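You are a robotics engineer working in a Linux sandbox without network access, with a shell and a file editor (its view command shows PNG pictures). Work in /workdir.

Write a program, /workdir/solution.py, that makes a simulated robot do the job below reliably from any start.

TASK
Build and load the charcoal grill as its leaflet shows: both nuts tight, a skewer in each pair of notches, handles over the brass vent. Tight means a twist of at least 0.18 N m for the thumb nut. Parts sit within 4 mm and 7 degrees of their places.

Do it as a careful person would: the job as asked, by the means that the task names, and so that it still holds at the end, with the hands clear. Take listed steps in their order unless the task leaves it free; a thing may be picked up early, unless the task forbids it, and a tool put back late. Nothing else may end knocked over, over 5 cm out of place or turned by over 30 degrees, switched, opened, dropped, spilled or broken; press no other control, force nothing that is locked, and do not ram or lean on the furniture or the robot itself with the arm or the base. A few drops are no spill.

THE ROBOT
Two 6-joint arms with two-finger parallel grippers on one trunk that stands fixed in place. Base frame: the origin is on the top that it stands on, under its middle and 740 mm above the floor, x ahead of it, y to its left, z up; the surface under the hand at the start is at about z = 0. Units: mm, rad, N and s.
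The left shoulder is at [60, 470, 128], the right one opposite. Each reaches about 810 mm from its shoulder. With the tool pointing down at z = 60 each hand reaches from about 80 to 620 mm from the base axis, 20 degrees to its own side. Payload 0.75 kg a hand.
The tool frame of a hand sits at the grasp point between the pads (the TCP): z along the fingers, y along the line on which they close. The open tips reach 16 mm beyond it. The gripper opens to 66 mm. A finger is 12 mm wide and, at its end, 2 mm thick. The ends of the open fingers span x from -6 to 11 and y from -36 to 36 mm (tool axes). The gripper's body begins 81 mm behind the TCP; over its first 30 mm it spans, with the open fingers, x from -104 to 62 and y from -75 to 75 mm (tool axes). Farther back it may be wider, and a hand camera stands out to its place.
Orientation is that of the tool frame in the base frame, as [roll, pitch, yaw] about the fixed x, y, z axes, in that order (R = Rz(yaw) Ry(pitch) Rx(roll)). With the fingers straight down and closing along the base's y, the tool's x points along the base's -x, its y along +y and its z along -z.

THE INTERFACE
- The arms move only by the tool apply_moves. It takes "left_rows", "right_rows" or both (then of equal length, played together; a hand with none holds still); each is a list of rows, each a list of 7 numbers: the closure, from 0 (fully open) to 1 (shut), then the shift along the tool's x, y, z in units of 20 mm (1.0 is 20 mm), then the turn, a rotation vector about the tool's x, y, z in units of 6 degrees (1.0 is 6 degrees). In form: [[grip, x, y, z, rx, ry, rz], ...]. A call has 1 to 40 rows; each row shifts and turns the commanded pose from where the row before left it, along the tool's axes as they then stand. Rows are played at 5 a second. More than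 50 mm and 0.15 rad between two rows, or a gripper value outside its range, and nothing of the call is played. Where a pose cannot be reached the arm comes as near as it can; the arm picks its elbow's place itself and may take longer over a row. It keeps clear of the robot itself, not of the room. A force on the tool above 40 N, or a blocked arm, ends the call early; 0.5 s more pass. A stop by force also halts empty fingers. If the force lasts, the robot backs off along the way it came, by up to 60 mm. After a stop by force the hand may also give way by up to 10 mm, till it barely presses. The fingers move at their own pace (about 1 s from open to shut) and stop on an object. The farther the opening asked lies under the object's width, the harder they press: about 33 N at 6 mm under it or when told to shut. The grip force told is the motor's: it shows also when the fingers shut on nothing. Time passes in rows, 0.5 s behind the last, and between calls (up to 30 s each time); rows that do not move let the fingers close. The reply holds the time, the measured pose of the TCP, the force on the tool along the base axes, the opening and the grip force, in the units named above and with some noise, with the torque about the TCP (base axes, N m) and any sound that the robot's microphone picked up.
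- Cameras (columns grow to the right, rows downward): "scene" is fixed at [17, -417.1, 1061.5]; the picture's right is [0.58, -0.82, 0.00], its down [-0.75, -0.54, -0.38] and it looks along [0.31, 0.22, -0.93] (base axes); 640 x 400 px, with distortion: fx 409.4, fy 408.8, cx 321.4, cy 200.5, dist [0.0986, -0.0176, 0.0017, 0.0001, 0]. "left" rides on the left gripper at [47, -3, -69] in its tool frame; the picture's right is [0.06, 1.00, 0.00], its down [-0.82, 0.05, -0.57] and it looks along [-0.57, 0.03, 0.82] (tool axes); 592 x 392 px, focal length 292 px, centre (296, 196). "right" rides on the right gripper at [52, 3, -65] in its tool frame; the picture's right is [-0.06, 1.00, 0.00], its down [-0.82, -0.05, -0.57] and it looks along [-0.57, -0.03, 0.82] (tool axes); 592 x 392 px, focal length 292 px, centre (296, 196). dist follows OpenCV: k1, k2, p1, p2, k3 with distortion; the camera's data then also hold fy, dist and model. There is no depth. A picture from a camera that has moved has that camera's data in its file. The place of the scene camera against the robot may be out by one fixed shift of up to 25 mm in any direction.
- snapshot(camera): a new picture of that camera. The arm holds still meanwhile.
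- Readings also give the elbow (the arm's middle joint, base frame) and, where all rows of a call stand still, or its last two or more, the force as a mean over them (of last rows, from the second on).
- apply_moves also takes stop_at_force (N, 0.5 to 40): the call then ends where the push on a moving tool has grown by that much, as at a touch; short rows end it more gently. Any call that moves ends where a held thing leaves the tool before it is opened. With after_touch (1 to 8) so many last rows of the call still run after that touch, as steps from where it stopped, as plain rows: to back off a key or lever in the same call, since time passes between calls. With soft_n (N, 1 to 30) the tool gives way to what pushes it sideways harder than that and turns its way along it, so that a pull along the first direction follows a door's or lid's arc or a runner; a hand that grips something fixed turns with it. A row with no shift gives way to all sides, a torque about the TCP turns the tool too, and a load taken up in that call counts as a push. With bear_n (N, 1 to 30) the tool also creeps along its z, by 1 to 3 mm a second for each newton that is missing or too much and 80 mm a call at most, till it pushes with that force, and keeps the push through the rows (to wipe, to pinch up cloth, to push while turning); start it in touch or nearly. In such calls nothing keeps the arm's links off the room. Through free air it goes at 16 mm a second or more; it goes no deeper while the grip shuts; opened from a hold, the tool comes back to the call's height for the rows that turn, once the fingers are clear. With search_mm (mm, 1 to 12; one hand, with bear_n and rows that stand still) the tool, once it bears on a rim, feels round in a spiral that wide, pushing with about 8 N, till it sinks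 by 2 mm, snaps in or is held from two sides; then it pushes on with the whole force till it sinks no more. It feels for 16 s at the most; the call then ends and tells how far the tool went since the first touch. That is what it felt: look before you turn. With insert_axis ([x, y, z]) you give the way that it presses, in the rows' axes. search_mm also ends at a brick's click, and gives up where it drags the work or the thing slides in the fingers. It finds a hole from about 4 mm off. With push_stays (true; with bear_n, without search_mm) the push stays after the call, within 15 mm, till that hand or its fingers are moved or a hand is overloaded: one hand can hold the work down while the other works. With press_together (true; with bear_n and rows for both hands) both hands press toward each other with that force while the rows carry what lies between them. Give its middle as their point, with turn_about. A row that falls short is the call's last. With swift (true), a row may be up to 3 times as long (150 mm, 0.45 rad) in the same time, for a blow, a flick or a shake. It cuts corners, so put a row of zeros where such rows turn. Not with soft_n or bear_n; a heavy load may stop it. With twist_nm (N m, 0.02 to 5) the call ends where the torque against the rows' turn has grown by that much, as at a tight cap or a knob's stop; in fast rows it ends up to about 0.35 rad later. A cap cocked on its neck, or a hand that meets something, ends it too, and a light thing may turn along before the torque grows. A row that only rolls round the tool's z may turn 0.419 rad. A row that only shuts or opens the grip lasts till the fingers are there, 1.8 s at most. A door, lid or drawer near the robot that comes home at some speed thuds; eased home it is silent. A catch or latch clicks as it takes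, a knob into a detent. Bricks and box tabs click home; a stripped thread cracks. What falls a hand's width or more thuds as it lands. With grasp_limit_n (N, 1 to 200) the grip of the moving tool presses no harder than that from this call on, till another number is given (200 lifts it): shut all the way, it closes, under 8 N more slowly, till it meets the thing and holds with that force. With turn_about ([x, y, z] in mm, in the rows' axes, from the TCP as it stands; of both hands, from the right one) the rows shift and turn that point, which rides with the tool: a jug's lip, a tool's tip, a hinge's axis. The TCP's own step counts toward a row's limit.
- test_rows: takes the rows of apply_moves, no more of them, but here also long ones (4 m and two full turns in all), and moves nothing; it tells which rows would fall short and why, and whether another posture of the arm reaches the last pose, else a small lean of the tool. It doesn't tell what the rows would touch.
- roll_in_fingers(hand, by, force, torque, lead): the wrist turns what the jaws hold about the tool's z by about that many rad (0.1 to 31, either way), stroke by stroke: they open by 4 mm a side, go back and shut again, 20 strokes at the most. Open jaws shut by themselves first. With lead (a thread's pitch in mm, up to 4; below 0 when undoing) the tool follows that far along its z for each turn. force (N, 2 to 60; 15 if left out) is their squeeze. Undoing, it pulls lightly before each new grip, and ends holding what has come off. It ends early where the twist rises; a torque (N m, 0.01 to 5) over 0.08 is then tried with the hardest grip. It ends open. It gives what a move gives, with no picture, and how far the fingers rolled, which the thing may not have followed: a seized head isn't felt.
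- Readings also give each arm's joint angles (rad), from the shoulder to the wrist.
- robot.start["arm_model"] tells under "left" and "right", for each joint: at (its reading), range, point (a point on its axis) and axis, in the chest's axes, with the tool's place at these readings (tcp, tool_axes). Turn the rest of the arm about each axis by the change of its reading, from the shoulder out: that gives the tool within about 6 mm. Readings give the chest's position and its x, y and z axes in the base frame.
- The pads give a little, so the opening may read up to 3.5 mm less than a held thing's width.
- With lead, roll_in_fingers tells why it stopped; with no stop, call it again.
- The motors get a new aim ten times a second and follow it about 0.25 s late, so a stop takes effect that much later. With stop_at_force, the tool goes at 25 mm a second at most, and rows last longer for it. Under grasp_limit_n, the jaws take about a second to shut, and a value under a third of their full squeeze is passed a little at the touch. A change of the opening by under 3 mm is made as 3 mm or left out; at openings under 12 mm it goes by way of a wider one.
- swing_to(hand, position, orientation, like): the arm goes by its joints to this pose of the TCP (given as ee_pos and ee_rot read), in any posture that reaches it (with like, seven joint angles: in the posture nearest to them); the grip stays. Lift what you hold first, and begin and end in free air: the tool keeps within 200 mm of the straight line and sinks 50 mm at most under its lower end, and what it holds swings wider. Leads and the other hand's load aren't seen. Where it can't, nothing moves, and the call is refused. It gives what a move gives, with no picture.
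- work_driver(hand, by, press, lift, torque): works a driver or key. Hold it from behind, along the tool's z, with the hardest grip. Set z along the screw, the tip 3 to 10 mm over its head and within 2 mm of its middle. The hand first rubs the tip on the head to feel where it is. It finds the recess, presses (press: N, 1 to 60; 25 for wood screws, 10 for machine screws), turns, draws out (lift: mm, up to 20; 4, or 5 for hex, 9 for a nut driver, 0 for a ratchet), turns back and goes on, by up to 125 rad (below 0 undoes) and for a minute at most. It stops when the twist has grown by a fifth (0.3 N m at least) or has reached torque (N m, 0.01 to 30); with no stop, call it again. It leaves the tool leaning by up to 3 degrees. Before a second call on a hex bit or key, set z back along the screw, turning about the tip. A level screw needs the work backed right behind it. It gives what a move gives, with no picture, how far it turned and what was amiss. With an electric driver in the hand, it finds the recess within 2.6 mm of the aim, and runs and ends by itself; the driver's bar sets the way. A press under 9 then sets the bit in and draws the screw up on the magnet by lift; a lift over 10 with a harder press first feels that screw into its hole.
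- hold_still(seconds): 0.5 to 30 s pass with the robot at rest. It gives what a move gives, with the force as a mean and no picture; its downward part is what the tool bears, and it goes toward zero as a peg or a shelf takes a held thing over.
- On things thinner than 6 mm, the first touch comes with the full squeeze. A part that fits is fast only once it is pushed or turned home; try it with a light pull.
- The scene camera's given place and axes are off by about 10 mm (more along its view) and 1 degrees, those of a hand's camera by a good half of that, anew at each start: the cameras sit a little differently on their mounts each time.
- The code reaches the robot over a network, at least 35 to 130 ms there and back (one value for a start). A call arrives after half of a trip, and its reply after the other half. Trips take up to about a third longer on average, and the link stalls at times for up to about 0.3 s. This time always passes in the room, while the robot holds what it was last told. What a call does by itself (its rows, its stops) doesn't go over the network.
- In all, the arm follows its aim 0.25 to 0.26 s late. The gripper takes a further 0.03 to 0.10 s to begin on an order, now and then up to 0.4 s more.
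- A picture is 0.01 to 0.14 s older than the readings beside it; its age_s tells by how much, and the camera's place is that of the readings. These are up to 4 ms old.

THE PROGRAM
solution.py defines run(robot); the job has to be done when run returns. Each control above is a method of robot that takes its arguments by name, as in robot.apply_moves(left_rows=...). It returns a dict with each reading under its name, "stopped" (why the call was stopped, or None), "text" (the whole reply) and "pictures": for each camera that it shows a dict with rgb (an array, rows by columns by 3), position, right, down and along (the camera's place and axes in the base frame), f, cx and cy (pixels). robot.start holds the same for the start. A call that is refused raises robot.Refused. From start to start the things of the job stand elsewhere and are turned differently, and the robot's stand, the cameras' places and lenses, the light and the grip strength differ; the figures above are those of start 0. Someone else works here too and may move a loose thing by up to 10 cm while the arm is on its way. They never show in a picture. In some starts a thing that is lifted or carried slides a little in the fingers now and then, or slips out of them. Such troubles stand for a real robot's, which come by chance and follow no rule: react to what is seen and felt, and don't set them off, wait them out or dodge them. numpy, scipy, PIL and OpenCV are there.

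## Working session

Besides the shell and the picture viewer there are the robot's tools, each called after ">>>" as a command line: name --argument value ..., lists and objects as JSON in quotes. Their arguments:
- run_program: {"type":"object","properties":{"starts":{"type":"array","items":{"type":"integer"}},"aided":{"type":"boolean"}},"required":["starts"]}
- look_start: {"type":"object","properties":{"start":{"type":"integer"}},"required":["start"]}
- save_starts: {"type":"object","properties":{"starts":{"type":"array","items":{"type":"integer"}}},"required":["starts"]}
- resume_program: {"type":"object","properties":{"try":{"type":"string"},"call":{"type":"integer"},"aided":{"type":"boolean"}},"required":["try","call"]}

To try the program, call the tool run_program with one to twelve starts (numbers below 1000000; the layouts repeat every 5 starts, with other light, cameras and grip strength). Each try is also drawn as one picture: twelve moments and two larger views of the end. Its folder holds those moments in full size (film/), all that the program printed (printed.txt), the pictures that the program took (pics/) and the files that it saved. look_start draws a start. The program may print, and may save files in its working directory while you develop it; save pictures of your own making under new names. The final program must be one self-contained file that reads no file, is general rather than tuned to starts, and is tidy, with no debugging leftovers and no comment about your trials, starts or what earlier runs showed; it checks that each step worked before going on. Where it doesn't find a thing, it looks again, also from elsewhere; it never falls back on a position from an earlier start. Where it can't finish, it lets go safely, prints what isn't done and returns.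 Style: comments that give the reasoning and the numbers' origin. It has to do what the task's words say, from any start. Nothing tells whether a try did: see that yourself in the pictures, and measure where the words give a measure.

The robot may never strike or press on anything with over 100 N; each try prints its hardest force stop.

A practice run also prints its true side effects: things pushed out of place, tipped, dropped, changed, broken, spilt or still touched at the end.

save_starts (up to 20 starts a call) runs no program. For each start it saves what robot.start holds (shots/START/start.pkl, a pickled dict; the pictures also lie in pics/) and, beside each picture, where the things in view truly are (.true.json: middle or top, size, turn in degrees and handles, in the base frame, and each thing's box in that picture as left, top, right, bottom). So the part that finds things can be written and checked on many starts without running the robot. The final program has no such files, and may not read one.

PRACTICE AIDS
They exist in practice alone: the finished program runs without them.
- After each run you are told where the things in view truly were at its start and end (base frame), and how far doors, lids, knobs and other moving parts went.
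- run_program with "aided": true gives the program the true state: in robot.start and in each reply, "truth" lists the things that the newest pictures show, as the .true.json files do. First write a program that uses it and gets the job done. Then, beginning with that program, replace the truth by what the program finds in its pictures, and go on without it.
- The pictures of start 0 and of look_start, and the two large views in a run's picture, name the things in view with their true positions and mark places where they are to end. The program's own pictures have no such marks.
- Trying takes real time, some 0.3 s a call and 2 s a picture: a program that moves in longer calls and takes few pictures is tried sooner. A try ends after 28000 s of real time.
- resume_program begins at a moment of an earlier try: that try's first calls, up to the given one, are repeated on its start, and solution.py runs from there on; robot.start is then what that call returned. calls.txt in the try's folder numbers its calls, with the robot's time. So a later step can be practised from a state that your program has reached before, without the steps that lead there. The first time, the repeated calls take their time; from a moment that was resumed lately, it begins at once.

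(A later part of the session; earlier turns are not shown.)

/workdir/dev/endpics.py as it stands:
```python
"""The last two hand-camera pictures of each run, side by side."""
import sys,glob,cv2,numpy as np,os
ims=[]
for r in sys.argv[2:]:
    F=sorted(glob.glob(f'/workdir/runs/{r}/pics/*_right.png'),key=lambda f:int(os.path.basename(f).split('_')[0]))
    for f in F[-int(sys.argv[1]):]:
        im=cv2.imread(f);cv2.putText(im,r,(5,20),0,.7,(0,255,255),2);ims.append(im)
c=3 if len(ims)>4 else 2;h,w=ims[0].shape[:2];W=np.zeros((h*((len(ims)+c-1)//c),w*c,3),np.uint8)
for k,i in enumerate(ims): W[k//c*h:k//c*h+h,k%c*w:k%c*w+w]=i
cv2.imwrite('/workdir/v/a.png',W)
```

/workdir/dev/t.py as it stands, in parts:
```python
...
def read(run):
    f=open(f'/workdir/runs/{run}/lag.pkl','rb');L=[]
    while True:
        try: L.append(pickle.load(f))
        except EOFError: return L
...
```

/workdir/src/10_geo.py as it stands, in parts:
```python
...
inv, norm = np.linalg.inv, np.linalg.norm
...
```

>>> run_program --starts '[120,121,122,125,126,127,128,129,130,133,134,139]'

```text
start 120: the program ran to its end; ended at 2603 s after 1406 calls; force stops 0; side effects: none; picture: runs/091_start120/film.png
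truly, at the start (base frame, mm): grill case middle [248.0, -140.0, 53.0], turned -90.0 degrees; long firebrick middle [273.0, 31.0, 39.0], turned 4.0 degrees; long firebrick middle [275.0, 89.0, 39.0], turned -18.0 degrees; long firebrick middle [412.0, 37.0, 39.0], turned -14.0 degrees; long firebrick middle [407.0, 101.0, 39.0], turned -6.0 degrees; short firebrick middle [211.0, 144.0, 39.0], turned 6.0 degrees; short firebrick middle [367.0, 154.0, 39.0], turned -2.0 degrees; fire grate middle [491.0, -469.0, 9.0], turned -76.0 degrees; charcoal log middle [483.0, -41.0, 13.0], turned 0.0 degrees; charcoal log middle [383.0, -89.0, 13.0], turned -1.0 degrees; charcoal log middle [482.0, -241.0, 13.0], turned 0.0 degrees; brick clamp middle [262.0, 220.0, 14.0], turned -80.0 degrees; brick clamp middle [425.0, 244.0, 14.0], turned -118.0 degrees; skewer rest middle [339.0, -194.0, 10.0], turned -91.0 degrees; skewer rest middle [437.0, -115.0, 10.0], turned -94.0 degrees; tuna skewer middle [254.0, -392.0, 15.0], turned -65.0 degrees
truly, at the end (base frame, mm): grill case middle [248.0, -140.0, 53.0], turned -90.0 degrees; long firebrick middle [301.0, -194.0, 55.0], turned 90.0 degrees; long firebrick middle [300.0, -86.0, 55.0], turned -90.0 degrees; long firebrick middle [196.0, -194.0, 55.0], turned -90.0 degrees; long firebrick middle [195.0, -86.0, 55.0], turned -90.0 degrees; short firebrick middle [249.0, -237.0, 55.0], turned -180.0 degrees; fire grate middle [248.0, -140.0, 49.0], turned -90.0 degrees; charcoal log middle [248.0, -141.0, 60.0], turned -90.0 degrees; charcoal log middle [248.0, -194.0, 60.0], turned 91.0 degrees; charcoal log middle [249.0, -85.0, 60.0], turned -89.0 degrees; brick clamp middle [249.0, -249.0, 95.0], turned -91.0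 degrees; brick clamp middle [249.0, -31.0, 95.0], turned 89.0 degrees; skewer rest middle [303.0, -141.0, 107.0], turned -90.0 degrees; skewer rest middle [195.0, -140.0, 107.0], turned -90.0 degrees; tuna skewer middle [235.0, -77.0, 110.0], turned -90.0 degrees; tuna skewer middle [234.0, -118.0, 110.0], turned -91.0 degrees
Trouble: a long brick slipped out of the fingers.
Trouble: a log slipped out of the fingers.
Trouble: a log was not where it had been.
Trouble: a log slipped out of the fingers.
A nut is tight at 0.25 N m.
A nut is tight at 0.30 N m.
The grill is built and loaded.

start 121: the program ran to its end; ended at 2130 s after 1146 calls; force stops 0; side effects: none; picture: runs/091_start121/film.png
truly, at the start (base frame, mm): grill case middle [286.0, -145.0, 53.0], turned -78.0 degrees; long firebrick middle [182.0, 18.0, 39.0], turned 6.0 degrees; long firebrick middle [187.0, 81.0, 39.0], turned -29.0 degrees; long firebrick middle [460.0, 85.0, 39.0], turned -5.0 degrees; long firebrick middle [365.0, 133.0, 39.0], turned 1.0 degrees; short firebrick middle [159.0, 186.0, 39.0], turned 18.0 degrees; short firebrick middle [437.0, 221.0, 39.0], turned -21.0 degrees; fire grate middle [527.0, -399.0, 9.0], turned -82.0 degrees; charcoal log middle [496.0, 6.0, 13.0], turned 5.0 degrees; charcoal log middle [504.0, -94.0, 13.0], turned 5.0 degrees; charcoal log middle [515.0, -245.0, 13.0], turned 20.0 degrees; brick clamp middle [172.0, 288.0, 14.0], turned -65.0 degrees; brick clamp middle [382.0, 326.0, 14.0], turned -87.0 degrees; skewer rest middle [401.0, -82.0, 10.0], turned -79.0 degrees; skewer rest middle [458.0, -57.0, 10.0], turned -88.0 degrees; tuna skewer middle [350.0, -379.0, 15.0], turned -85.0 degrees
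truly, at the end (base frame, mm): grill case middle [286.0, -145.0, 53.0], turned -78.0 degrees; long firebrick middle [348.0, -187.0, 55.0], turned 102.0 degrees; long firebrick middle [327.0, -81.0, 55.0], turned -78.0 degrees; long firebrick middle [223.0, -103.0, 55.0], turned -78.0 degrees; long firebrick middle [244.0, -209.0, 55.0], turned 102.0 degrees; short firebrick middle [267.0, -49.0, 55.0], turned -168.0 degrees; brick clamp middle [308.0, -252.0, 95.0], turned -79.0 degrees; brick clamp middle [263.0, -37.0, 95.0], turned 101.0 degrees; skewer rest middle [338.0, -135.0, 107.0], turned -78.0 degrees; skewer rest middle [232.0, -157.0, 107.0], turned -78.0 degrees; tuna skewer middle [258.0, -86.0, 110.0], turned -79.0 degrees; tuna skewer middle [267.0, -128.0, 110.0], turned -79.0 degrees; tuna skewer middle [274.0, -169.0, 110.0], turned -78.0 degrees; tuna skewer middle [284.0, -209.0, 110.0], turned -79.0 degrees; thumb nut middle [311.0, -268.0, 105.0], turned 27.0 degrees; thumb nut middle [260.0, -23.0, 105.0], turned -122.0 degrees
A nut is tight at 0.34 N m.
A nut is tight at 0.35 N m.
Trouble: a skewer slipped out of the fingers.
Trouble: a skewer slipped out of the fingers.
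The grill is built and loaded.

start 122: the program ran to its end; ended at 2120 s after 1092 calls; force stops 0; side effects: none; picture: runs/091_start122/film.png
truly, at the start (base frame, mm): grill case middle [270.0, -140.0, 53.0], turned -98.0 degrees; long firebrick middle [256.0, 42.0, 39.0], turned 2.0 degrees; long firebrick middle [233.0, 103.0, 39.0], turned -13.0 degrees; long firebrick middle [447.0, 46.0, 39.0], turned 1.0 degrees; long firebrick middle [407.0, 100.0, 39.0], turned -6.0 degrees; short firebrick middle [231.0, 153.0, 39.0], turned -11.0 degrees; short firebrick middle [346.0, 173.0, 39.0], turned -23.0 degrees; fire grate middle [459.0, -471.0, 9.0], turned -86.0 degrees; charcoal log middle [497.0, -20.0, 13.0], turned 13.0 degrees; charcoal log middle [484.0, -153.0, 13.0], turned 9.0 degrees; charcoal log middle [489.0, -242.0, 13.0], turned -12.0 degrees; brick clamp middle [194.0, 246.0, 14.0], turned -117.0 degrees; brick clamp middle [589.0, 129.0, 14.0], turned -58.0 degrees; skewer rest middle [382.0, -159.0, 10.0], turned -97.0 degrees; skewer rest middle [437.0, -166.0, 10.0], turned -90.0 degrees; tuna skewer middle [276.0, -363.0, 15.0], turned -89.0 degrees
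truly, at the end (base frame, mm): grill case middle [270.0, -140.0, 53.0], turned -98.0 degrees; long firebrick middle [315.0, -200.0, 55.0], turned 83.0 degrees; long firebrick middle [330.0, -93.0, 55.0], turned -98.0 degrees; long firebrick middle [210.0, -186.0, 55.0], turned 82.0 degrees; long firebrick middle [225.0, -79.0, 55.0], turned -98.0 degrees; short firebrick middle [257.0, -236.0, 55.0], turned 172.0 degrees; fire grate middle [269.0, -139.0, 49.0], turned -98.0 degrees; charcoal log middle [270.0, -140.0, 60.0], turned 81.0 degrees; charcoal log middle [277.0, -85.0, 60.0], turned -98.0 degrees; charcoal log middle [264.0, -194.0, 60.0], turned -98.0 degrees; brick clamp middle [255.0, -247.0, 95.0], turned -98.0 degrees; brick clamp middle [284.0, -30.0, 95.0], turned 82.0 degrees; skewer rest middle [323.0, -147.0, 107.0], turned -98.0 degrees; skewer rest middle [216.0, -131.0, 107.0], turned -98.0 degrees; tuna skewer middle [264.0, -75.0, 110.0], turned -98.0 degrees; tuna skewer middle [258.0, -117.0, 110.0], turned -99.0 degrees
Trouble: a long brick slipped out of the fingers.
A nut is tight at 0.37 N m.
A nut is tight at 0.37 N m.
The grill is built and loaded.

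start 125: the program ran to its end; ended at 2404 s after 1253 calls; force stops 0; side effects: none; picture: runs/091_start125/film.png
truly, at the start (base frame, mm): grill case middle [248.0, -140.0, 53.0], turned -90.0 degrees; long firebrick middle [273.0, 31.0, 39.0], turned 4.0 degrees; long firebrick middle [275.0, 89.0, 39.0], turned -18.0 degrees; long firebrick middle [412.0, 37.0, 39.0], turned -14.0 degrees; long firebrick middle [407.0, 101.0, 39.0], turned -6.0 degrees; short firebrick middle [211.0, 144.0, 39.0], turned 6.0 degrees; short firebrick middle [367.0, 154.0, 39.0], turned -2.0 degrees; fire grate middle [491.0, -469.0, 9.0], turned -76.0 degrees; charcoal log middle [483.0, -41.0, 13.0], turned 0.0 degrees; charcoal log middle [383.0, -89.0, 13.0], turned -1.0 degrees; charcoal log middle [482.0, -241.0, 13.0], turned 0.0 degrees; brick clamp middle [262.0, 220.0, 14.0], turned -80.0 degrees; brick clamp middle [425.0, 244.0, 14.0], turned -118.0 degrees; skewer rest middle [339.0, -194.0, 10.0], turned -91.0 degrees; skewer rest middle [437.0, -115.0, 10.0], turned -94.0 degrees; tuna skewer middle [254.0, -392.0, 15.0], turned -65.0 degrees
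truly, at the end (base frame, mm): grill case middle [248.0, -140.0, 53.0], turned -90.0 degrees; long firebrick middle [300.0, -194.0, 55.0], turned 90.0 degrees; long firebrick middle [301.0, -86.0, 55.0], turned -90.0 degrees; long firebrick middle [195.0, -193.0, 55.0], turned -90.0 degrees; long firebrick middle [195.0, -85.0, 55.0], turned -90.0 degrees; short firebrick middle [247.0, -238.0, 55.0], turned 180.0 degrees; short firebrick middle [249.0, -43.0, 55.0], turned 0.0 degrees; fire grate middle [249.0, -140.0, 49.0], turned -90.0 degrees; charcoal log middle [247.0, -139.0, 60.0], turned -90.0 degrees; charcoal log middle [247.0, -194.0, 60.0], turned -90.0 degrees; charcoal log middle [249.0, -85.0, 60.0], turned -90.0 degrees; brick clamp middle [248.0, -249.0, 95.0], turned -91.0 degrees; brick clamp middle [249.0, -30.0, 95.0], turned 89.0 degrees; skewer rest middle [303.0, -141.0, 107.0], turned 90.0 degrees; skewer rest middle [195.0, -139.0, 107.0], turned -90.0 degrees; tuna skewer middle [234.0, -77.0, 110.0], turned -90.0 degrees
Trouble: a long brick slipped out of the fingers.
A nut is tight at 0.31 N m.
A nut is tight at 0.36 N m.
Trouble: a rest slipped out of the fingers.
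Trouble: a skewer slipped out of the fingers.
The grill is built and loaded.

start 126: the program ran to its end; ended at 2190 s after 1238 calls; force stops 0; side effects: none; picture: runs/091_start126/film.png
truly, at the start (base frame, mm): grill case middle [286.0, -145.0, 53.0], turned -78.0 degrees; long firebrick middle [182.0, 18.0, 39.0], turned 6.0 degrees; long firebrick middle [187.0, 81.0, 39.0], turned -29.0 degrees; long firebrick middle [460.0, 85.0, 39.0], turned -5.0 degrees; long firebrick middle [365.0, 133.0, 39.0], turned 1.0 degrees; short firebrick middle [159.0, 186.0, 39.0], turned 18.0 degrees; short firebrick middle [437.0, 221.0, 39.0], turned -21.0 degrees; fire grate middle [527.0, -399.0, 9.0], turned -82.0 degrees; charcoal log middle [496.0, 6.0, 13.0], turned 5.0 degrees; charcoal log middle [504.0, -94.0, 13.0], turned 5.0 degrees; charcoal log middle [515.0, -245.0, 13.0], turned 20.0 degrees; brick clamp middle [172.0, 288.0, 14.0], turned -65.0 degrees; brick clamp middle [382.0, 326.0, 14.0], turned -87.0 degrees; skewer rest middle [401.0, -82.0, 10.0], turned -79.0 degrees; skewer rest middle [458.0, -57.0, 10.0], turned -88.0 degrees; tuna skewer middle [350.0, -379.0, 15.0], turned -85.0 degrees
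truly, at the end (base frame, mm): grill case middle [286.0, -145.0, 53.0], turned -78.0 degrees; long firebrick middle [349.0, -187.0, 55.0], turned 102.0 degrees; long firebrick middle [327.0, -81.0, 55.0], turned -78.0 degrees; long firebrick middle [224.0, -103.0, 55.0], turned -78.0 degrees; long firebrick middle [245.0, -209.0, 55.0], turned 102.0 degrees; short firebrick middle [267.0, -50.0, 55.0], turned -168.0 degrees; fire grate middle [286.0, -147.0, 49.0], turned -78.0 degrees; charcoal log middle [287.0, -146.0, 60.0], turned -78.0 degrees; charcoal log middle [276.0, -93.0, 60.0], turned -78.0 degrees; charcoal log middle [298.0, -200.0, 60.0], turned -78.0 degrees; brick clamp middle [308.0, -251.0, 95.0], turned -79.0 degrees; brick clamp middle [263.0, -37.0, 95.0], turned 101.0 degrees; skewer rest middle [339.0, -135.0, 107.0], turned -78.0 degrees; skewer rest middle [233.0, -156.0, 107.0], turned -78.0 degrees; tuna skewer middle [259.0, -87.0, 110.0], turned -78.0 degrees; tuna skewer middle [267.0, -127.0, 110.0], turned -79.0 degrees
A nut is tight at 0.30 N m.
A nut is tight at 0.26 N m.
The grill is built and loaded.

start 127: the program ran to its end; ended at 2220 s after 1258 calls; force stops 0; side effects: none; picture: runs/091_start127/film.png
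truly, at the start (base frame, mm): grill case middle [270.0, -140.0, 53.0], turned -98.0 degrees; long firebrick middle [256.0, 42.0, 39.0], turned 2.0 degrees; long firebrick middle [233.0, 103.0, 39.0], turned -13.0 degrees; long firebrick middle [447.0, 47.0, 39.0], turned 1.0 degrees; long firebrick middle [407.0, 100.0, 39.0], turned -6.0 degrees; short firebrick middle [231.0, 154.0, 39.0], turned -11.0 degrees; short firebrick middle [346.0, 173.0, 39.0], turned -23.0 degrees; fire grate middle [459.0, -471.0, 9.0], turned -86.0 degrees; charcoal log middle [497.0, -20.0, 13.0], turned 13.0 degrees; charcoal log middle [484.0, -152.0, 13.0], turned 9.0 degrees; charcoal log middle [489.0, -242.0, 13.0], turned -12.0 degrees; brick clamp middle [194.0, 246.0, 14.0], turned -117.0 degrees; brick clamp middle [589.0, 129.0, 14.0], turned -58.0 degrees; skewer rest middle [382.0, -158.0, 10.0], turned -97.0 degrees; skewer rest middle [438.0, -165.0, 10.0], turned -90.0 degrees; tuna skewer middle [276.0, -363.0, 15.0], turned -89.0 degrees
truly, at the end (base frame, mm): grill case middle [270.0, -139.0, 53.0], turned -98.0 degrees; long firebrick middle [315.0, -200.0, 55.0], turned 83.0 degrees; long firebrick middle [330.0, -92.0, 55.0], turned -98.0 degrees; long firebrick middle [210.0, -185.0, 55.0], turned 82.0 degrees; long firebrick middle [226.0, -78.0, 55.0], turned -98.0 degrees; fire grate middle [270.0, -139.0, 49.0], turned -98.0 degrees; charcoal log middle [271.0, -138.0, 60.0], turned 82.0 degrees; charcoal log middle [278.0, -85.0, 60.0], turned -98.0 degrees; charcoal log middle [260.0, -192.0, 60.0], turned -97.0 degrees; brick clamp middle [255.0, -248.0, 95.0], turned -99.0 degrees; brick clamp middle [285.0, -30.0, 95.0], turned 81.0 degrees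; skewer rest middle [324.0, -147.0, 107.0], turned -98.0 degrees; skewer rest middle [217.0, -131.0, 107.0], turned -98.0 degrees; tuna skewer middle [264.0, -74.0, 110.0], turned -98.0 degrees; tuna skewer middle [260.0, -117.0, 110.0], turned -99.0 degrees; tuna skewer middle [253.0, -157.0, 110.0], turned -99.0 degrees
A nut is tight at 0.31 N m.
A nut is tight at 0.32 N m.
The grill is built and loaded.

start 128: the program ran to its end; ended at 2056 s after 1062 calls; force stops 0; side effects: none; picture: runs/091_start128/film.png
truly, at the start (base frame, mm): grill case middle [259.0, -138.0, 53.0], turned -72.0 degrees; long firebrick middle [181.0, 43.0, 39.0], turned -3.0 degrees; long firebrick middle [207.0, 135.0, 39.0], turned -1.0 degrees; long firebrick middle [419.0, 71.0, 39.0], turned 5.0 degrees; long firebrick middle [367.0, 128.0, 39.0], turned 7.0 degrees; short firebrick middle [281.0, 189.0, 39.0], turned -3.0 degrees; short firebrick middle [393.0, 193.0, 39.0], turned 5.0 degrees; fire grate middle [533.0, -399.0, 9.0], turned -97.0 degrees; charcoal log middle [492.0, -8.0, 13.0], turned 1.0 degrees; charcoal log middle [495.0, -95.0, 13.0], turned 5.0 degrees; charcoal log middle [507.0, -181.0, 13.0], turned 9.0 degrees; brick clamp middle [273.0, 251.0, 14.0], turned -81.0 degrees; brick clamp middle [457.0, 278.0, 14.0], turned -108.0 degrees; skewer rest middle [382.0, -73.0, 10.0], turned -85.0 degrees; skewer rest middle [448.0, -96.0, 10.0], turned -80.0 degrees; tuna skewer middle [347.0, -354.0, 15.0], turned -101.0 degrees
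truly, at the end (base frame, mm): grill case middle [260.0, -138.0, 53.0], turned -71.0 degrees; long firebrick middle [327.0, -172.0, 55.0], turned -71.0 degrees; long firebrick middle [292.0, -70.0, 55.0], turned -72.0 degrees; long firebrick middle [226.0, -206.0, 55.0], turned 109.0 degrees; long firebrick middle [192.0, -103.0, 55.0], turned 109.0 degrees; short firebrick middle [291.0, -230.0, 55.0], turned -161.0 degrees; short firebrick middle [229.0, -44.0, 55.0], turned 19.0 degrees; fire grate middle [258.0, -138.0, 49.0], turned 108.0 degrees; charcoal log middle [259.0, -137.0, 60.0], turned -70.0 degrees; charcoal log middle [242.0, -86.0, 60.0], turned -71.0 degrees; charcoal log middle [279.0, -188.0, 60.0], turned -71.0 degrees; brick clamp middle [295.0, -242.0, 95.0], turned -72.0 degrees; brick clamp middle [225.0, -33.0, 95.0], turned 109.0 degrees; skewer rest middle [312.0, -121.0, 107.0], turned -71.0 degrees; skewer rest middle [209.0, -155.0, 107.0], turned -71.0 degrees; tuna skewer middle [227.0, -83.0, 110.0], turned -71.0 degrees
Trouble: a grate was not where it had been.
A nut is tight at 0.40 N m.
A nut is tight at 0.36 N m.
The grill is built and loaded.

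start 129: the program ran to its end; ended at 2350 s after 1283 calls; force stops 0; side effects: none; picture: runs/091_start129/film.png
truly, at the start (base frame, mm): grill case middle [271.0, -159.0, 53.0], turned -98.0 degrees; long firebrick middle [287.0, 47.0, 39.0], turned -21.0 degrees; long firebrick middle [170.0, 137.0, 39.0], turned -10.0 degrees; long firebrick middle [423.0, 56.0, 39.0], turned 1.0 degrees; long firebrick middle [419.0, 111.0, 39.0], turned -6.0 degrees; short firebrick middle [306.0, 122.0, 39.0], turned -12.0 degrees; short firebrick middle [483.0, 150.0, 39.0], turned -2.0 degrees; fire grate middle [509.0, -459.0, 9.0], turned -58.0 degrees; charcoal log middle [491.0, -27.0, 13.0], turned 10.0 degrees; charcoal log middle [492.0, -137.0, 13.0], turned -2.0 degrees; charcoal log middle [486.0, -267.0, 13.0], turned -9.0 degrees; brick clamp middle [306.0, 261.0, 14.0], turned -108.0 degrees; brick clamp middle [522.0, 247.0, 14.0], turned -108.0 degrees; skewer rest middle [399.0, -93.0, 10.0], turned -89.0 degrees; skewer rest middle [440.0, -94.0, 10.0], turned -91.0 degrees; tuna skewer middle [299.0, -405.0, 15.0], turned -92.0 degrees
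truly, at the end (base frame, mm): grill case middle [271.0, -159.0, 53.0], turned -98.0 degrees; long firebrick middle [331.0, -113.0, 55.0], turned -98.0 degrees; long firebrick middle [210.0, -204.0, 55.0], turned 82.0 degrees; long firebrick middle [227.0, -98.0, 55.0], turned -98.0 degrees; short firebrick middle [285.0, -63.0, 55.0], turned 172.0 degrees; fire grate middle [271.0, -159.0, 49.0], turned 82.0 degrees; charcoal log middle [270.0, -159.0, 60.0], turned 82.0 degrees; charcoal log middle [279.0, -105.0, 60.0], turned -98.0 degrees; charcoal log middle [266.0, -213.0, 60.0], turned -98.0 degrees; brick clamp middle [255.0, -268.0, 95.0], turned -100.0 degrees; brick clamp middle [287.0, -51.0, 95.0], turned 81.0 degrees; skewer rest middle [324.0, -167.0, 107.0], turned -98.0 degrees; skewer rest middle [218.0, -151.0, 107.0], turned 82.0 degrees; tuna skewer middle [266.0, -95.0, 110.0], turned -99.0 degrees; tuna skewer middle [257.0, -135.0, 110.0], turned -99.0 degrees; tuna skewer middle [253.0, -177.0, 110.0], turned -99.0 degrees
A nut is tight at 0.24 N m.
A nut is tight at 0.27 N m.
Trouble: a rest was not where it had been.
The grill is built and loaded.

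start 130: the program ran to its end; ended at 2100 s after 1140 calls; force stops 0; side effects: none; picture: runs/091_start130/film.png
truly, at the start (base frame, mm): grill case middle [248.0, -140.0, 53.0], turned -90.0 degrees; long firebrick middle [273.0, 31.0, 39.0], turned 4.0 degrees; long firebrick middle [275.0, 89.0, 39.0], turned -18.0 degrees; long firebrick middle [412.0, 37.0, 39.0], turned -14.0 degrees; long firebrick middle [407.0, 101.0, 39.0], turned -6.0 degrees; short firebrick middle [211.0, 144.0, 39.0], turned 6.0 degrees; short firebrick middle [367.0, 154.0, 39.0], turned -2.0 degrees; fire grate middle [491.0, -469.0, 9.0], turned -76.0 degrees; charcoal log middle [483.0, -41.0, 13.0], turned 0.0 degrees; charcoal log middle [383.0, -89.0, 13.0], turned -1.0 degrees; charcoal log middle [482.0, -241.0, 13.0], turned 0.0 degrees; brick clamp middle [262.0, 220.0, 14.0], turned -80.0 degrees; brick clamp middle [425.0, 244.0, 14.0], turned -118.0 degrees; skewer rest middle [339.0, -194.0, 10.0], turned -91.0 degrees; skewer rest middle [437.0, -115.0, 10.0], turned -94.0 degrees; tuna skewer middle [254.0, -392.0, 15.0], turned -65.0 degrees
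truly, at the end (base frame, mm): grill case middle [247.0, -139.0, 53.0], turned -91.0 degrees; long firebrick middle [301.0, -86.0, 55.0], turned -91.0 degrees; long firebrick middle [194.0, -193.0, 55.0], turned -91.0 degrees; long firebrick middle [195.0, -85.0, 55.0], turned -91.0 degrees; short firebrick middle [246.0, -237.0, 55.0], turned 180.0 degrees; short firebrick middle [248.0, -42.0, 55.0], turned -1.0 degrees; fire grate middle [247.0, -140.0, 49.0], turned -91.0 degrees; charcoal log middle [247.0, -140.0, 60.0], turned -91.0 degrees; charcoal log middle [246.0, -194.0, 60.0], turned -90.0 degrees; charcoal log middle [248.0, -85.0, 60.0], turned -91.0 degrees; brick clamp middle [245.0, -249.0, 95.0], turned -92.0 degrees; brick clamp middle [249.0, -29.0, 95.0], turned 89.0 degrees; skewer rest middle [302.0, -140.0, 107.0], turned -91.0 degrees; skewer rest middle [194.0, -138.0, 107.0], turned -91.0 degrees; tuna skewer middle [235.0, -75.0, 110.0], turned -90.0 degrees; tuna skewer middle [235.0, -118.0, 110.0], turned -91.0 degrees
A nut is tight at 0.32 N m.
A nut is tight at 0.33 N m.
The grill is built and loaded.

start 133: the program ran to its end; ended at 2024 s after 1075 calls; force stops 0; side effects: none; picture: runs/091_start133/film.png
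truly, at the start (base frame, mm): grill case middle [259.0, -138.0, 53.0], turned -72.0 degrees; long firebrick middle [181.0, 43.0, 39.0], turned -3.0 degrees; long firebrick middle [207.0, 135.0, 39.0], turned -1.0 degrees; long firebrick middle [419.0, 71.0, 39.0], turned 5.0 degrees; long firebrick middle [367.0, 128.0, 39.0], turned 7.0 degrees; short firebrick middle [281.0, 189.0, 39.0], turned -3.0 degrees; short firebrick middle [393.0, 193.0, 39.0], turned 5.0 degrees; fire grate middle [533.0, -399.0, 9.0], turned -97.0 degrees; charcoal log middle [491.0, -8.0, 13.0], turned 1.0 degrees; charcoal log middle [494.0, -96.0, 13.0], turned 5.0 degrees; charcoal log middle [507.0, -181.0, 13.0], turned 9.0 degrees; brick clamp middle [273.0, 251.0, 14.0], turned -81.0 degrees; brick clamp middle [457.0, 278.0, 14.0], turned -108.0 degrees; skewer rest middle [382.0, -73.0, 10.0], turned -85.0 degrees; skewer rest middle [448.0, -97.0, 10.0], turned -80.0 degrees; tuna skewer middle [347.0, -354.0, 15.0], turned -101.0 degrees
truly, at the end (base frame, mm): grill case middle [259.0, -138.0, 53.0], turned -72.0 degrees; long firebrick middle [326.0, -173.0, 55.0], turned -72.0 degrees; long firebrick middle [293.0, -70.0, 55.0], turned -72.0 degrees; long firebrick middle [225.0, -206.0, 55.0], turned 108.0 degrees; long firebrick middle [191.0, -103.0, 55.0], turned 108.0 degrees; short firebrick middle [290.0, -231.0, 55.0], turned -162.0 degrees; short firebrick middle [229.0, -45.0, 55.0], turned 18.0 degrees; fire grate middle [258.0, -138.0, 49.0], turned 108.0 degrees; charcoal log middle [259.0, -137.0, 60.0], turned 109.0 degrees; charcoal log middle [241.0, -86.0, 60.0], turned -71.0 degrees; charcoal log middle [275.0, -190.0, 60.0], turned -72.0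 degrees; brick clamp middle [292.0, -242.0, 95.0], turned -72.0 degrees; brick clamp middle [225.0, -33.0, 95.0], turned 108.0 degrees; skewer rest middle [310.0, -122.0, 107.0], turned -72.0 degrees; skewer rest middle [208.0, -155.0, 107.0], turned -72.0 degrees; tuna skewer middle [225.0, -84.0, 110.0], turned -72.0 degrees
Trouble: a nut slipped out of the fingers.
A nut is tight at 0.35 N m.
A nut is tight at 0.39 N m.
The grill is built and loaded.

start 134: the program ran to its end; ended at 2252 s after 1150 calls; force stops 0; side effects: none; picture: runs/091_start134/film.png
truly, at the start (base frame, mm): grill case middle [271.0, -159.0, 53.0], turned -98.0 degrees; long firebrick middle [287.0, 47.0, 39.0], turned -21.0 degrees; long firebrick middle [170.0, 137.0, 39.0], turned -10.0 degrees; long firebrick middle [423.0, 56.0, 39.0], turned 1.0 degrees; long firebrick middle [419.0, 111.0, 39.0], turned -6.0 degrees; short firebrick middle [306.0, 122.0, 39.0], turned -12.0 degrees; short firebrick middle [483.0, 150.0, 39.0], turned -2.0 degrees; fire grate middle [509.0, -459.0, 9.0], turned -58.0 degrees; charcoal log middle [491.0, -27.0, 13.0], turned 10.0 degrees; charcoal log middle [492.0, -137.0, 13.0], turned -2.0 degrees; charcoal log middle [486.0, -267.0, 13.0], turned -9.0 degrees; brick clamp middle [306.0, 261.0, 14.0], turned -108.0 degrees; brick clamp middle [522.0, 247.0, 14.0], turned -108.0 degrees; skewer rest middle [399.0, -93.0, 10.0], turned -89.0 degrees; skewer rest middle [440.0, -94.0, 10.0], turned -91.0 degrees; tuna skewer middle [299.0, -405.0, 15.0], turned -92.0 degrees
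truly, at the end (base frame, mm): grill case middle [271.0, -159.0, 53.0], turned -98.0 degrees; long firebrick middle [316.0, -220.0, 55.0], turned -98.0 degrees; long firebrick middle [331.0, -113.0, 55.0], turned -98.0 degrees; long firebrick middle [211.0, -205.0, 55.0], turned 82.0 degrees; long firebrick middle [226.0, -98.0, 55.0], turned -98.0 degrees; short firebrick middle [258.0, -255.0, 55.0], turned 172.0 degrees; fire grate middle [270.0, -160.0, 49.0], turned 82.0 degrees; charcoal log middle [272.0, -159.0, 60.0], turned 82.0 degrees; charcoal log middle [279.0, -105.0, 60.0], turned -98.0 degrees; charcoal log middle [265.0, -214.0, 60.0], turned -98.0 degrees; brick clamp middle [255.0, -268.0, 95.0], turned -99.0 degrees; brick clamp middle [287.0, -51.0, 95.0], turned 82.0 degrees; skewer rest middle [324.0, -168.0, 107.0], turned -98.0 degrees; skewer rest middle [218.0, -153.0, 107.0], turned -98.0 degrees; tuna skewer middle [267.0, -95.0, 110.0], turned -98.0 degrees; tuna skewer middle [258.0, -137.0, 110.0], turned -98.0 degrees
Trouble: a grate was not where it had been.
Trouble: a log was not where it had been.
A nut is tight at 0.34 N m.
A nut is tight at 0.37 N m.
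The grill is built and loaded.

start 139: the program ran to its end; ended at 2486 s after 1242 calls; force stops 0; side effects: none; picture: runs/091_start139/film.png
truly, at the start (base frame, mm): grill case middle [271.0, -159.0, 53.0], turned -98.0 degrees; long firebrick middle [287.0, 47.0, 39.0], turned -21.0 degrees; long firebrick middle [170.0, 137.0, 39.0], turned -10.0 degrees; long firebrick middle [423.0, 56.0, 39.0], turned 1.0 degrees; long firebrick middle [419.0, 111.0, 39.0], turned -6.0 degrees; short firebrick middle [306.0, 122.0, 39.0], turned -12.0 degrees; short firebrick middle [483.0, 150.0, 39.0], turned -2.0 degrees; fire grate middle [509.0, -459.0, 9.0], turned -58.0 degrees; charcoal log middle [491.0, -27.0, 13.0], turned 10.0 degrees; charcoal log middle [492.0, -137.0, 13.0], turned -2.0 degrees; charcoal log middle [486.0, -267.0, 13.0], turned -9.0 degrees; brick clamp middle [306.0, 261.0, 14.0], turned -108.0 degrees; brick clamp middle [522.0, 247.0, 14.0], turned -108.0 degrees; skewer rest middle [399.0, -93.0, 10.0], turned -89.0 degrees; skewer rest middle [440.0, -94.0, 10.0], turned -91.0 degrees; tuna skewer middle [299.0, -405.0, 15.0], turned -92.0 degrees
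truly, at the end (base frame, mm): grill case middle [271.0, -159.0, 53.0], turned -98.0 degrees; long firebrick middle [315.0, -220.0, 55.0], turned -98.0 degrees; long firebrick middle [331.0, -113.0, 55.0], turned -98.0 degrees; long firebrick middle [210.0, -205.0, 55.0], turned 82.0 degrees; long firebrick middle [227.0, -98.0, 55.0], turned -98.0 degrees; short firebrick middle [256.0, -256.0, 55.0], turned 172.0 degrees; short firebrick middle [285.0, -62.0, 55.0], turned 172.0 degrees; fire grate middle [271.0, -158.0, 49.0], turned 82.0 degrees; charcoal log middle [271.0, -159.0, 60.0], turned -98.0 degrees; charcoal log middle [279.0, -104.0, 60.0], turned -98.0 degrees; charcoal log middle [265.0, -212.0, 60.0], turned 83.0 degrees; brick clamp middle [255.0, -267.0, 95.0], turned -99.0 degrees; brick clamp middle [287.0, -50.0, 95.0], turned 82.0 degrees; skewer rest middle [326.0, -165.0, 107.0], turned -99.0 degrees; skewer rest middle [218.0, -151.0, 107.0], turned -98.0 degrees; tuna skewer middle [266.0, -95.0, 110.0], turned -98.0 degrees
Trouble: a log slipped out of the fingers.
Trouble: the log does not go in.
A nut is tight at 0.33 N m.
A nut is tight at 0.35 N m.
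The grill is built and loaded.
```

```bash
cd /workdir && cat > /tmp/m.py <<'E'
import numpy as np
D={120:"248 -140 -90|L 301 -194 300 -86 196 -194 195 -86|S 249 -237|G 248 -140|O 248 -141 248 -194 249 -85|C 249 -249 249 -31|R 303 -141 195 -140|K 235 -77 234 -118",
121:"286 -145 -78|L 348 -187 327 -81 223 -103 244 -209|S 267 -49|C 308 -252 263 -37|R 338 -135 232 -157|K 258 -86 267 -128 274 -169 284 -209|N 311 -268 260 -23",
122:"270 -140 -98|L 315 -200 330 -93 210 -186 225 -79|S 257 -236|G 269 -139|O 270 -140 277 -85 264 -194|C 255 -247 284 -30|R 323 -147 216 -131|K 264 -75 258 -117",
125:"248 -140 -90|L 300 -194 301 -86 195 -193 195 -85|S 247 -238 249 -43|G 249 -140|O 247 -139 247 -194 249 -85|C 248 -249 249 -30|R 303 -141 195 -139|K 234 -77",
126:"286 -145 -78|L 349 -187 327 -81 224 -103 245 -209|S 267 -50|G 286 -147|O 287 -146 276 -93 298 -200|C 308 -251 263 -37|R 339 -135 233 -156|K 259 -87 267 -127",
127:"270 -139 -98|L 315 -200 330 -92 210 -185 226 -78|G 270 -139|O 271 -138 278 -85 260 -192|C 255 -248 285 -30|R 324 -147 217 -131|K 264 -74 260 -117 253 -157",
128:"260 -138 -71|L 327 -172 292 -70 226 -206 192 -103|S 291 -230 229 -44|G 258 -138|O 259 -137 242 -86 279 -188|C 295 -242 225 -33|R 312 -121 209 -155|K 227 -83",
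129:"271 -159 -98|L 331 -113 210 -204 227 -98|S 285 -63|G 271 -159|O 270 -159 279 -105 266 -213|C 255 -268 287 -51|R 324 -167 218 -151|K 266 -95 257 -135 253 -177",
130:"247 -139 -91|L 301 -86 194 -193 195 -85|S 246 -237 248 -42|G 247 -140|O 247 -140 246 -194 248 -85|C 245 -249 249 -29|R 302 -140 194 -138|K 235 -75 235 -118",
133:"259 -138 -72|L 326 -173 293 -70 225 -206 191 -103|S 290 -231 229 -45|G 258 -138|O 259 -137 241 -86 275 -190|C 292 -242 225 -33|R 310 -122 208 -155|K 225 -84",
134:"271 -159 -98|L 316 -220 331 -113 211 -205 226 -98|S 258 -255|G 270 -160|O 272 -159 279 -105 265 -214|C 255 -268 287 -51|R 324 -168 218 -153|K 267 -95 258 -137",
139:"271 -159 -98|L 315 -220 331 -113 210 -205 227 -98|S 256 -256 285 -62|G 271 -158|O 271 -159 279 -104 265 -212|C 255 -267 287 -50|R 326 -165 218 -151|K 266 -95"}
P={'L':[(a*54.3,b*53.3) for a in(1,-1) for b in(1,-1)],'S':[(98,0),(-98,0)],'G':[(0,0)],'O':[(0,0),(55,0),(-55,0)],'C':[(109.5,0),(-109.5,0)],'R':[(0,54),(0,-54)],'K':[(x,-14.5) for x in(-63,-21,21,63)],'N':[(125,0),(-125,0)]}
for s,d in D.items():
    h,*r=d.split('|');x,y,a=map(float,h.split());a=np.radians(a);R=np.array([[np.cos(a),np.sin(a)],[-np.sin(a),np.cos(a)]])
    o=[]
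    for g in r:
        k,*v=g.split();v=(np.array(v,float).reshape(-1,2)-(x,y))@R.T
        o.append(f"{k} {max(np.linalg.norm(np.array(P[k])-p,axis=1).min() for p in v):.1f}")
    print(s,*o)
E
python /tmp/m.py; python dev/endpics.py 1 $(ls runs | grep ^091_)
```

```text
120 L 1.3 S 1.4 G 0.0 O 1.0 C 1.1 R 1.4 K 1.5
121 L 1.4 S 1.4 C 0.9 R 1.5 K 2.2 N 1.2
122 L 1.2 S 1.2 G 1.4 O 1.7 C 2.0 R 1.6 K 0.7
125 L 1.3 S 1.4 G 1.0 O 1.4 C 1.1 R 1.4 K 0.5
126 L 1.4 S 1.6 G 2.0 O 2.3 C 1.3 R 1.2 K 0.7
127 L 1.2 G 0.0 O 2.8 C 0.6 R 0.7 K 1.7
128 L 1.5 S 1.6 G 2.0 O 2.3 C 1.6 R 1.1 K 1.2
129 L 1.5 S 1.1 G 0.0 O 2.7 C 0.9 R 0.7 K 2.8
130 L 1.4 S 1.2 G 1.0 O 1.0 C 0.5 R 1.0 K 2.1
133 L 0.6 S 0.7 G 1.0 O 1.1 C 0.9 R 0.8 K 1.6
134 L 0.5 S 1.2 G 1.4 O 1.7 C 0.9 R 1.6 K 1.8
139 L 1.2 S 1.4 G 1.0 O 2.2 C 0.9 R 2.2 K 0.7
```

View /workdir/v/a.png

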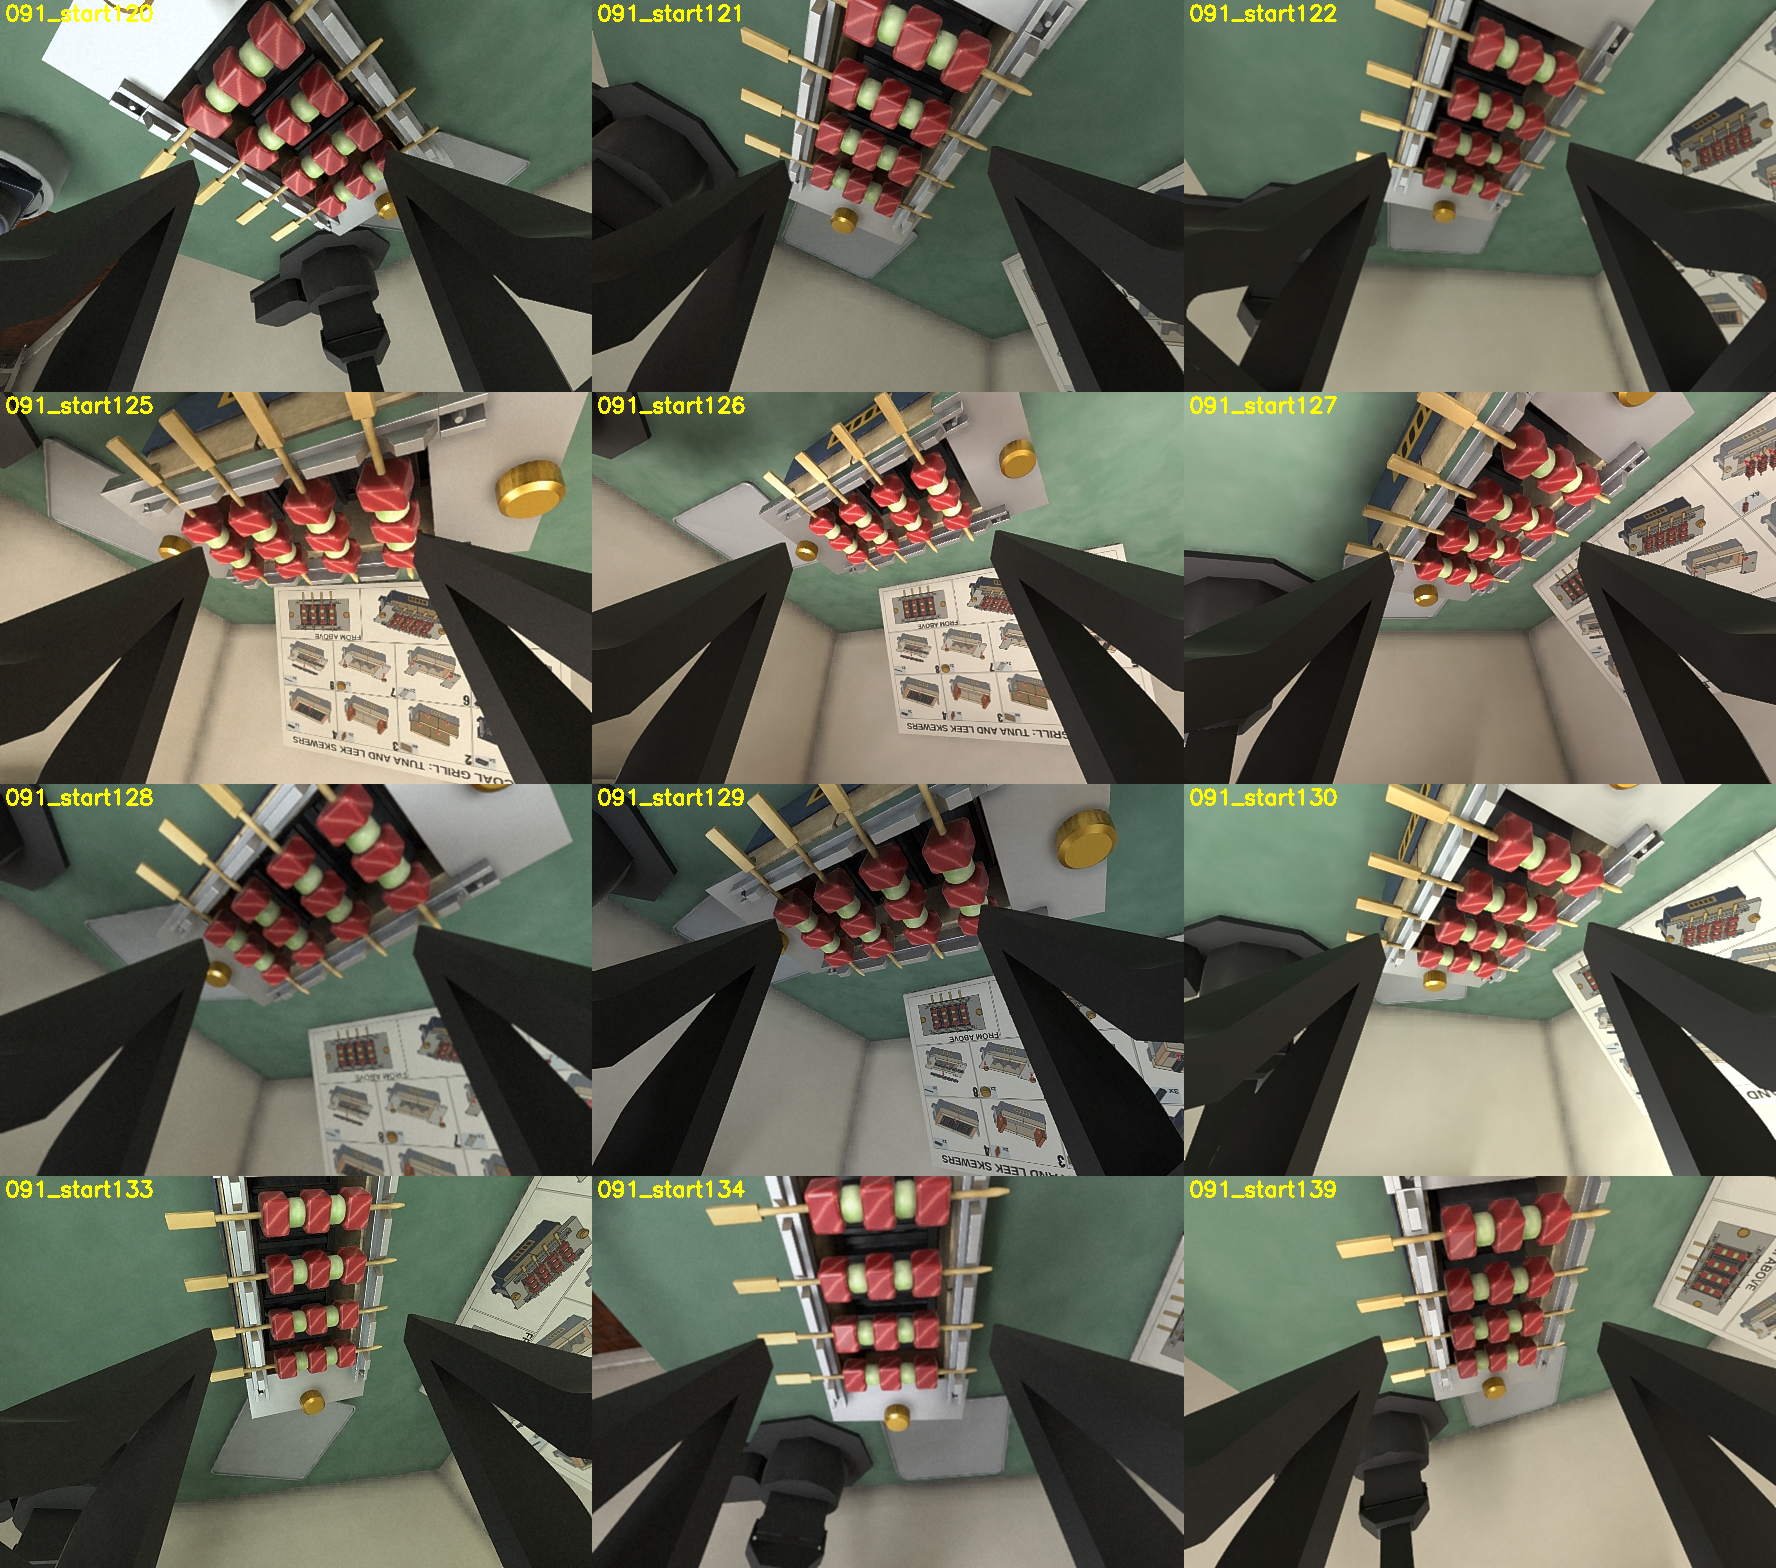

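```bash
cd /workdir && cmp solution.py runs/091_start120/solution.py && echo identical; sed -n 1,28p solution.py; grep -n -i -E "open\(|pickle|truth|dbg|/workdir|trial run|earlier run|start [0-9]" solution.py; grep -n "print(" solution.py; python - <<'E'
import ast,re
s=open('/workdir/solution.py').read();t=ast.parse(s)
names=[n.name for n in ast.walk(t) if isinstance(n,(ast.FunctionDef,ast.ClassDef))]
names+=[(a.asname or a.name).split('.')[0] for n in ast.walk(t) if isinstance(n,(ast.Import,ast.ImportFrom)) for a in n.names]
names+=[x.id for n in t.body if isinstance(n,ast.Assign) for g in n.targets for x in ast.walk(g) if isinstance(x,ast.Name)]
print('unused:',[n for n in set(names) if len(re.findall(r'\b'+n+r'\b',s))<2], 'longest line',max(map(len,s.splitlines())))
E
```

```text
identical
"""Builds and loads the charcoal grill, step by step as its leaflet shows.

The arms' readings are off by millimetres and degrees, far more than the parts' play. So the
program first looks the table over with both hand cameras and fits models of the parts to the
edges in those pictures, which finds the kit and calibrates arms and cameras in one go.

The right hand builds; the left one brings what lies out of its reach. Each part is measured
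again before it is taken, in the fingers, and once it is in its place. What has been moved or
has slipped from the fingers is looked for, set upright if need be, and taken again.
"""

import collections
import contextlib
import functools
import itertools

import cv2
import numpy as np
from scipy import ndimage
from scipy.spatial import ConvexHull
from scipy.spatial.transform import Rotation

DEG = np.pi / 180
inv, norm = np.linalg.inv, np.linalg.norm


# ---------------------------------------------------------------- geometry
# A pose is a 4 x 4 matrix in mm. A step is a shift and a rotation vector.
1932:            print(f"A {kind} sits a little off its place, where the fingers can't get at it.")
1955:                print(f"A nut is tight at {borne[-1]:.2f} N m.")
2016:                print(f"Trouble: {trouble}.")
2031:    print("Not done: " + ", ".join(kind for kind, _ in steps) if steps else "The grill is built and loaded.")
unused: ['run'] longest line 119
```

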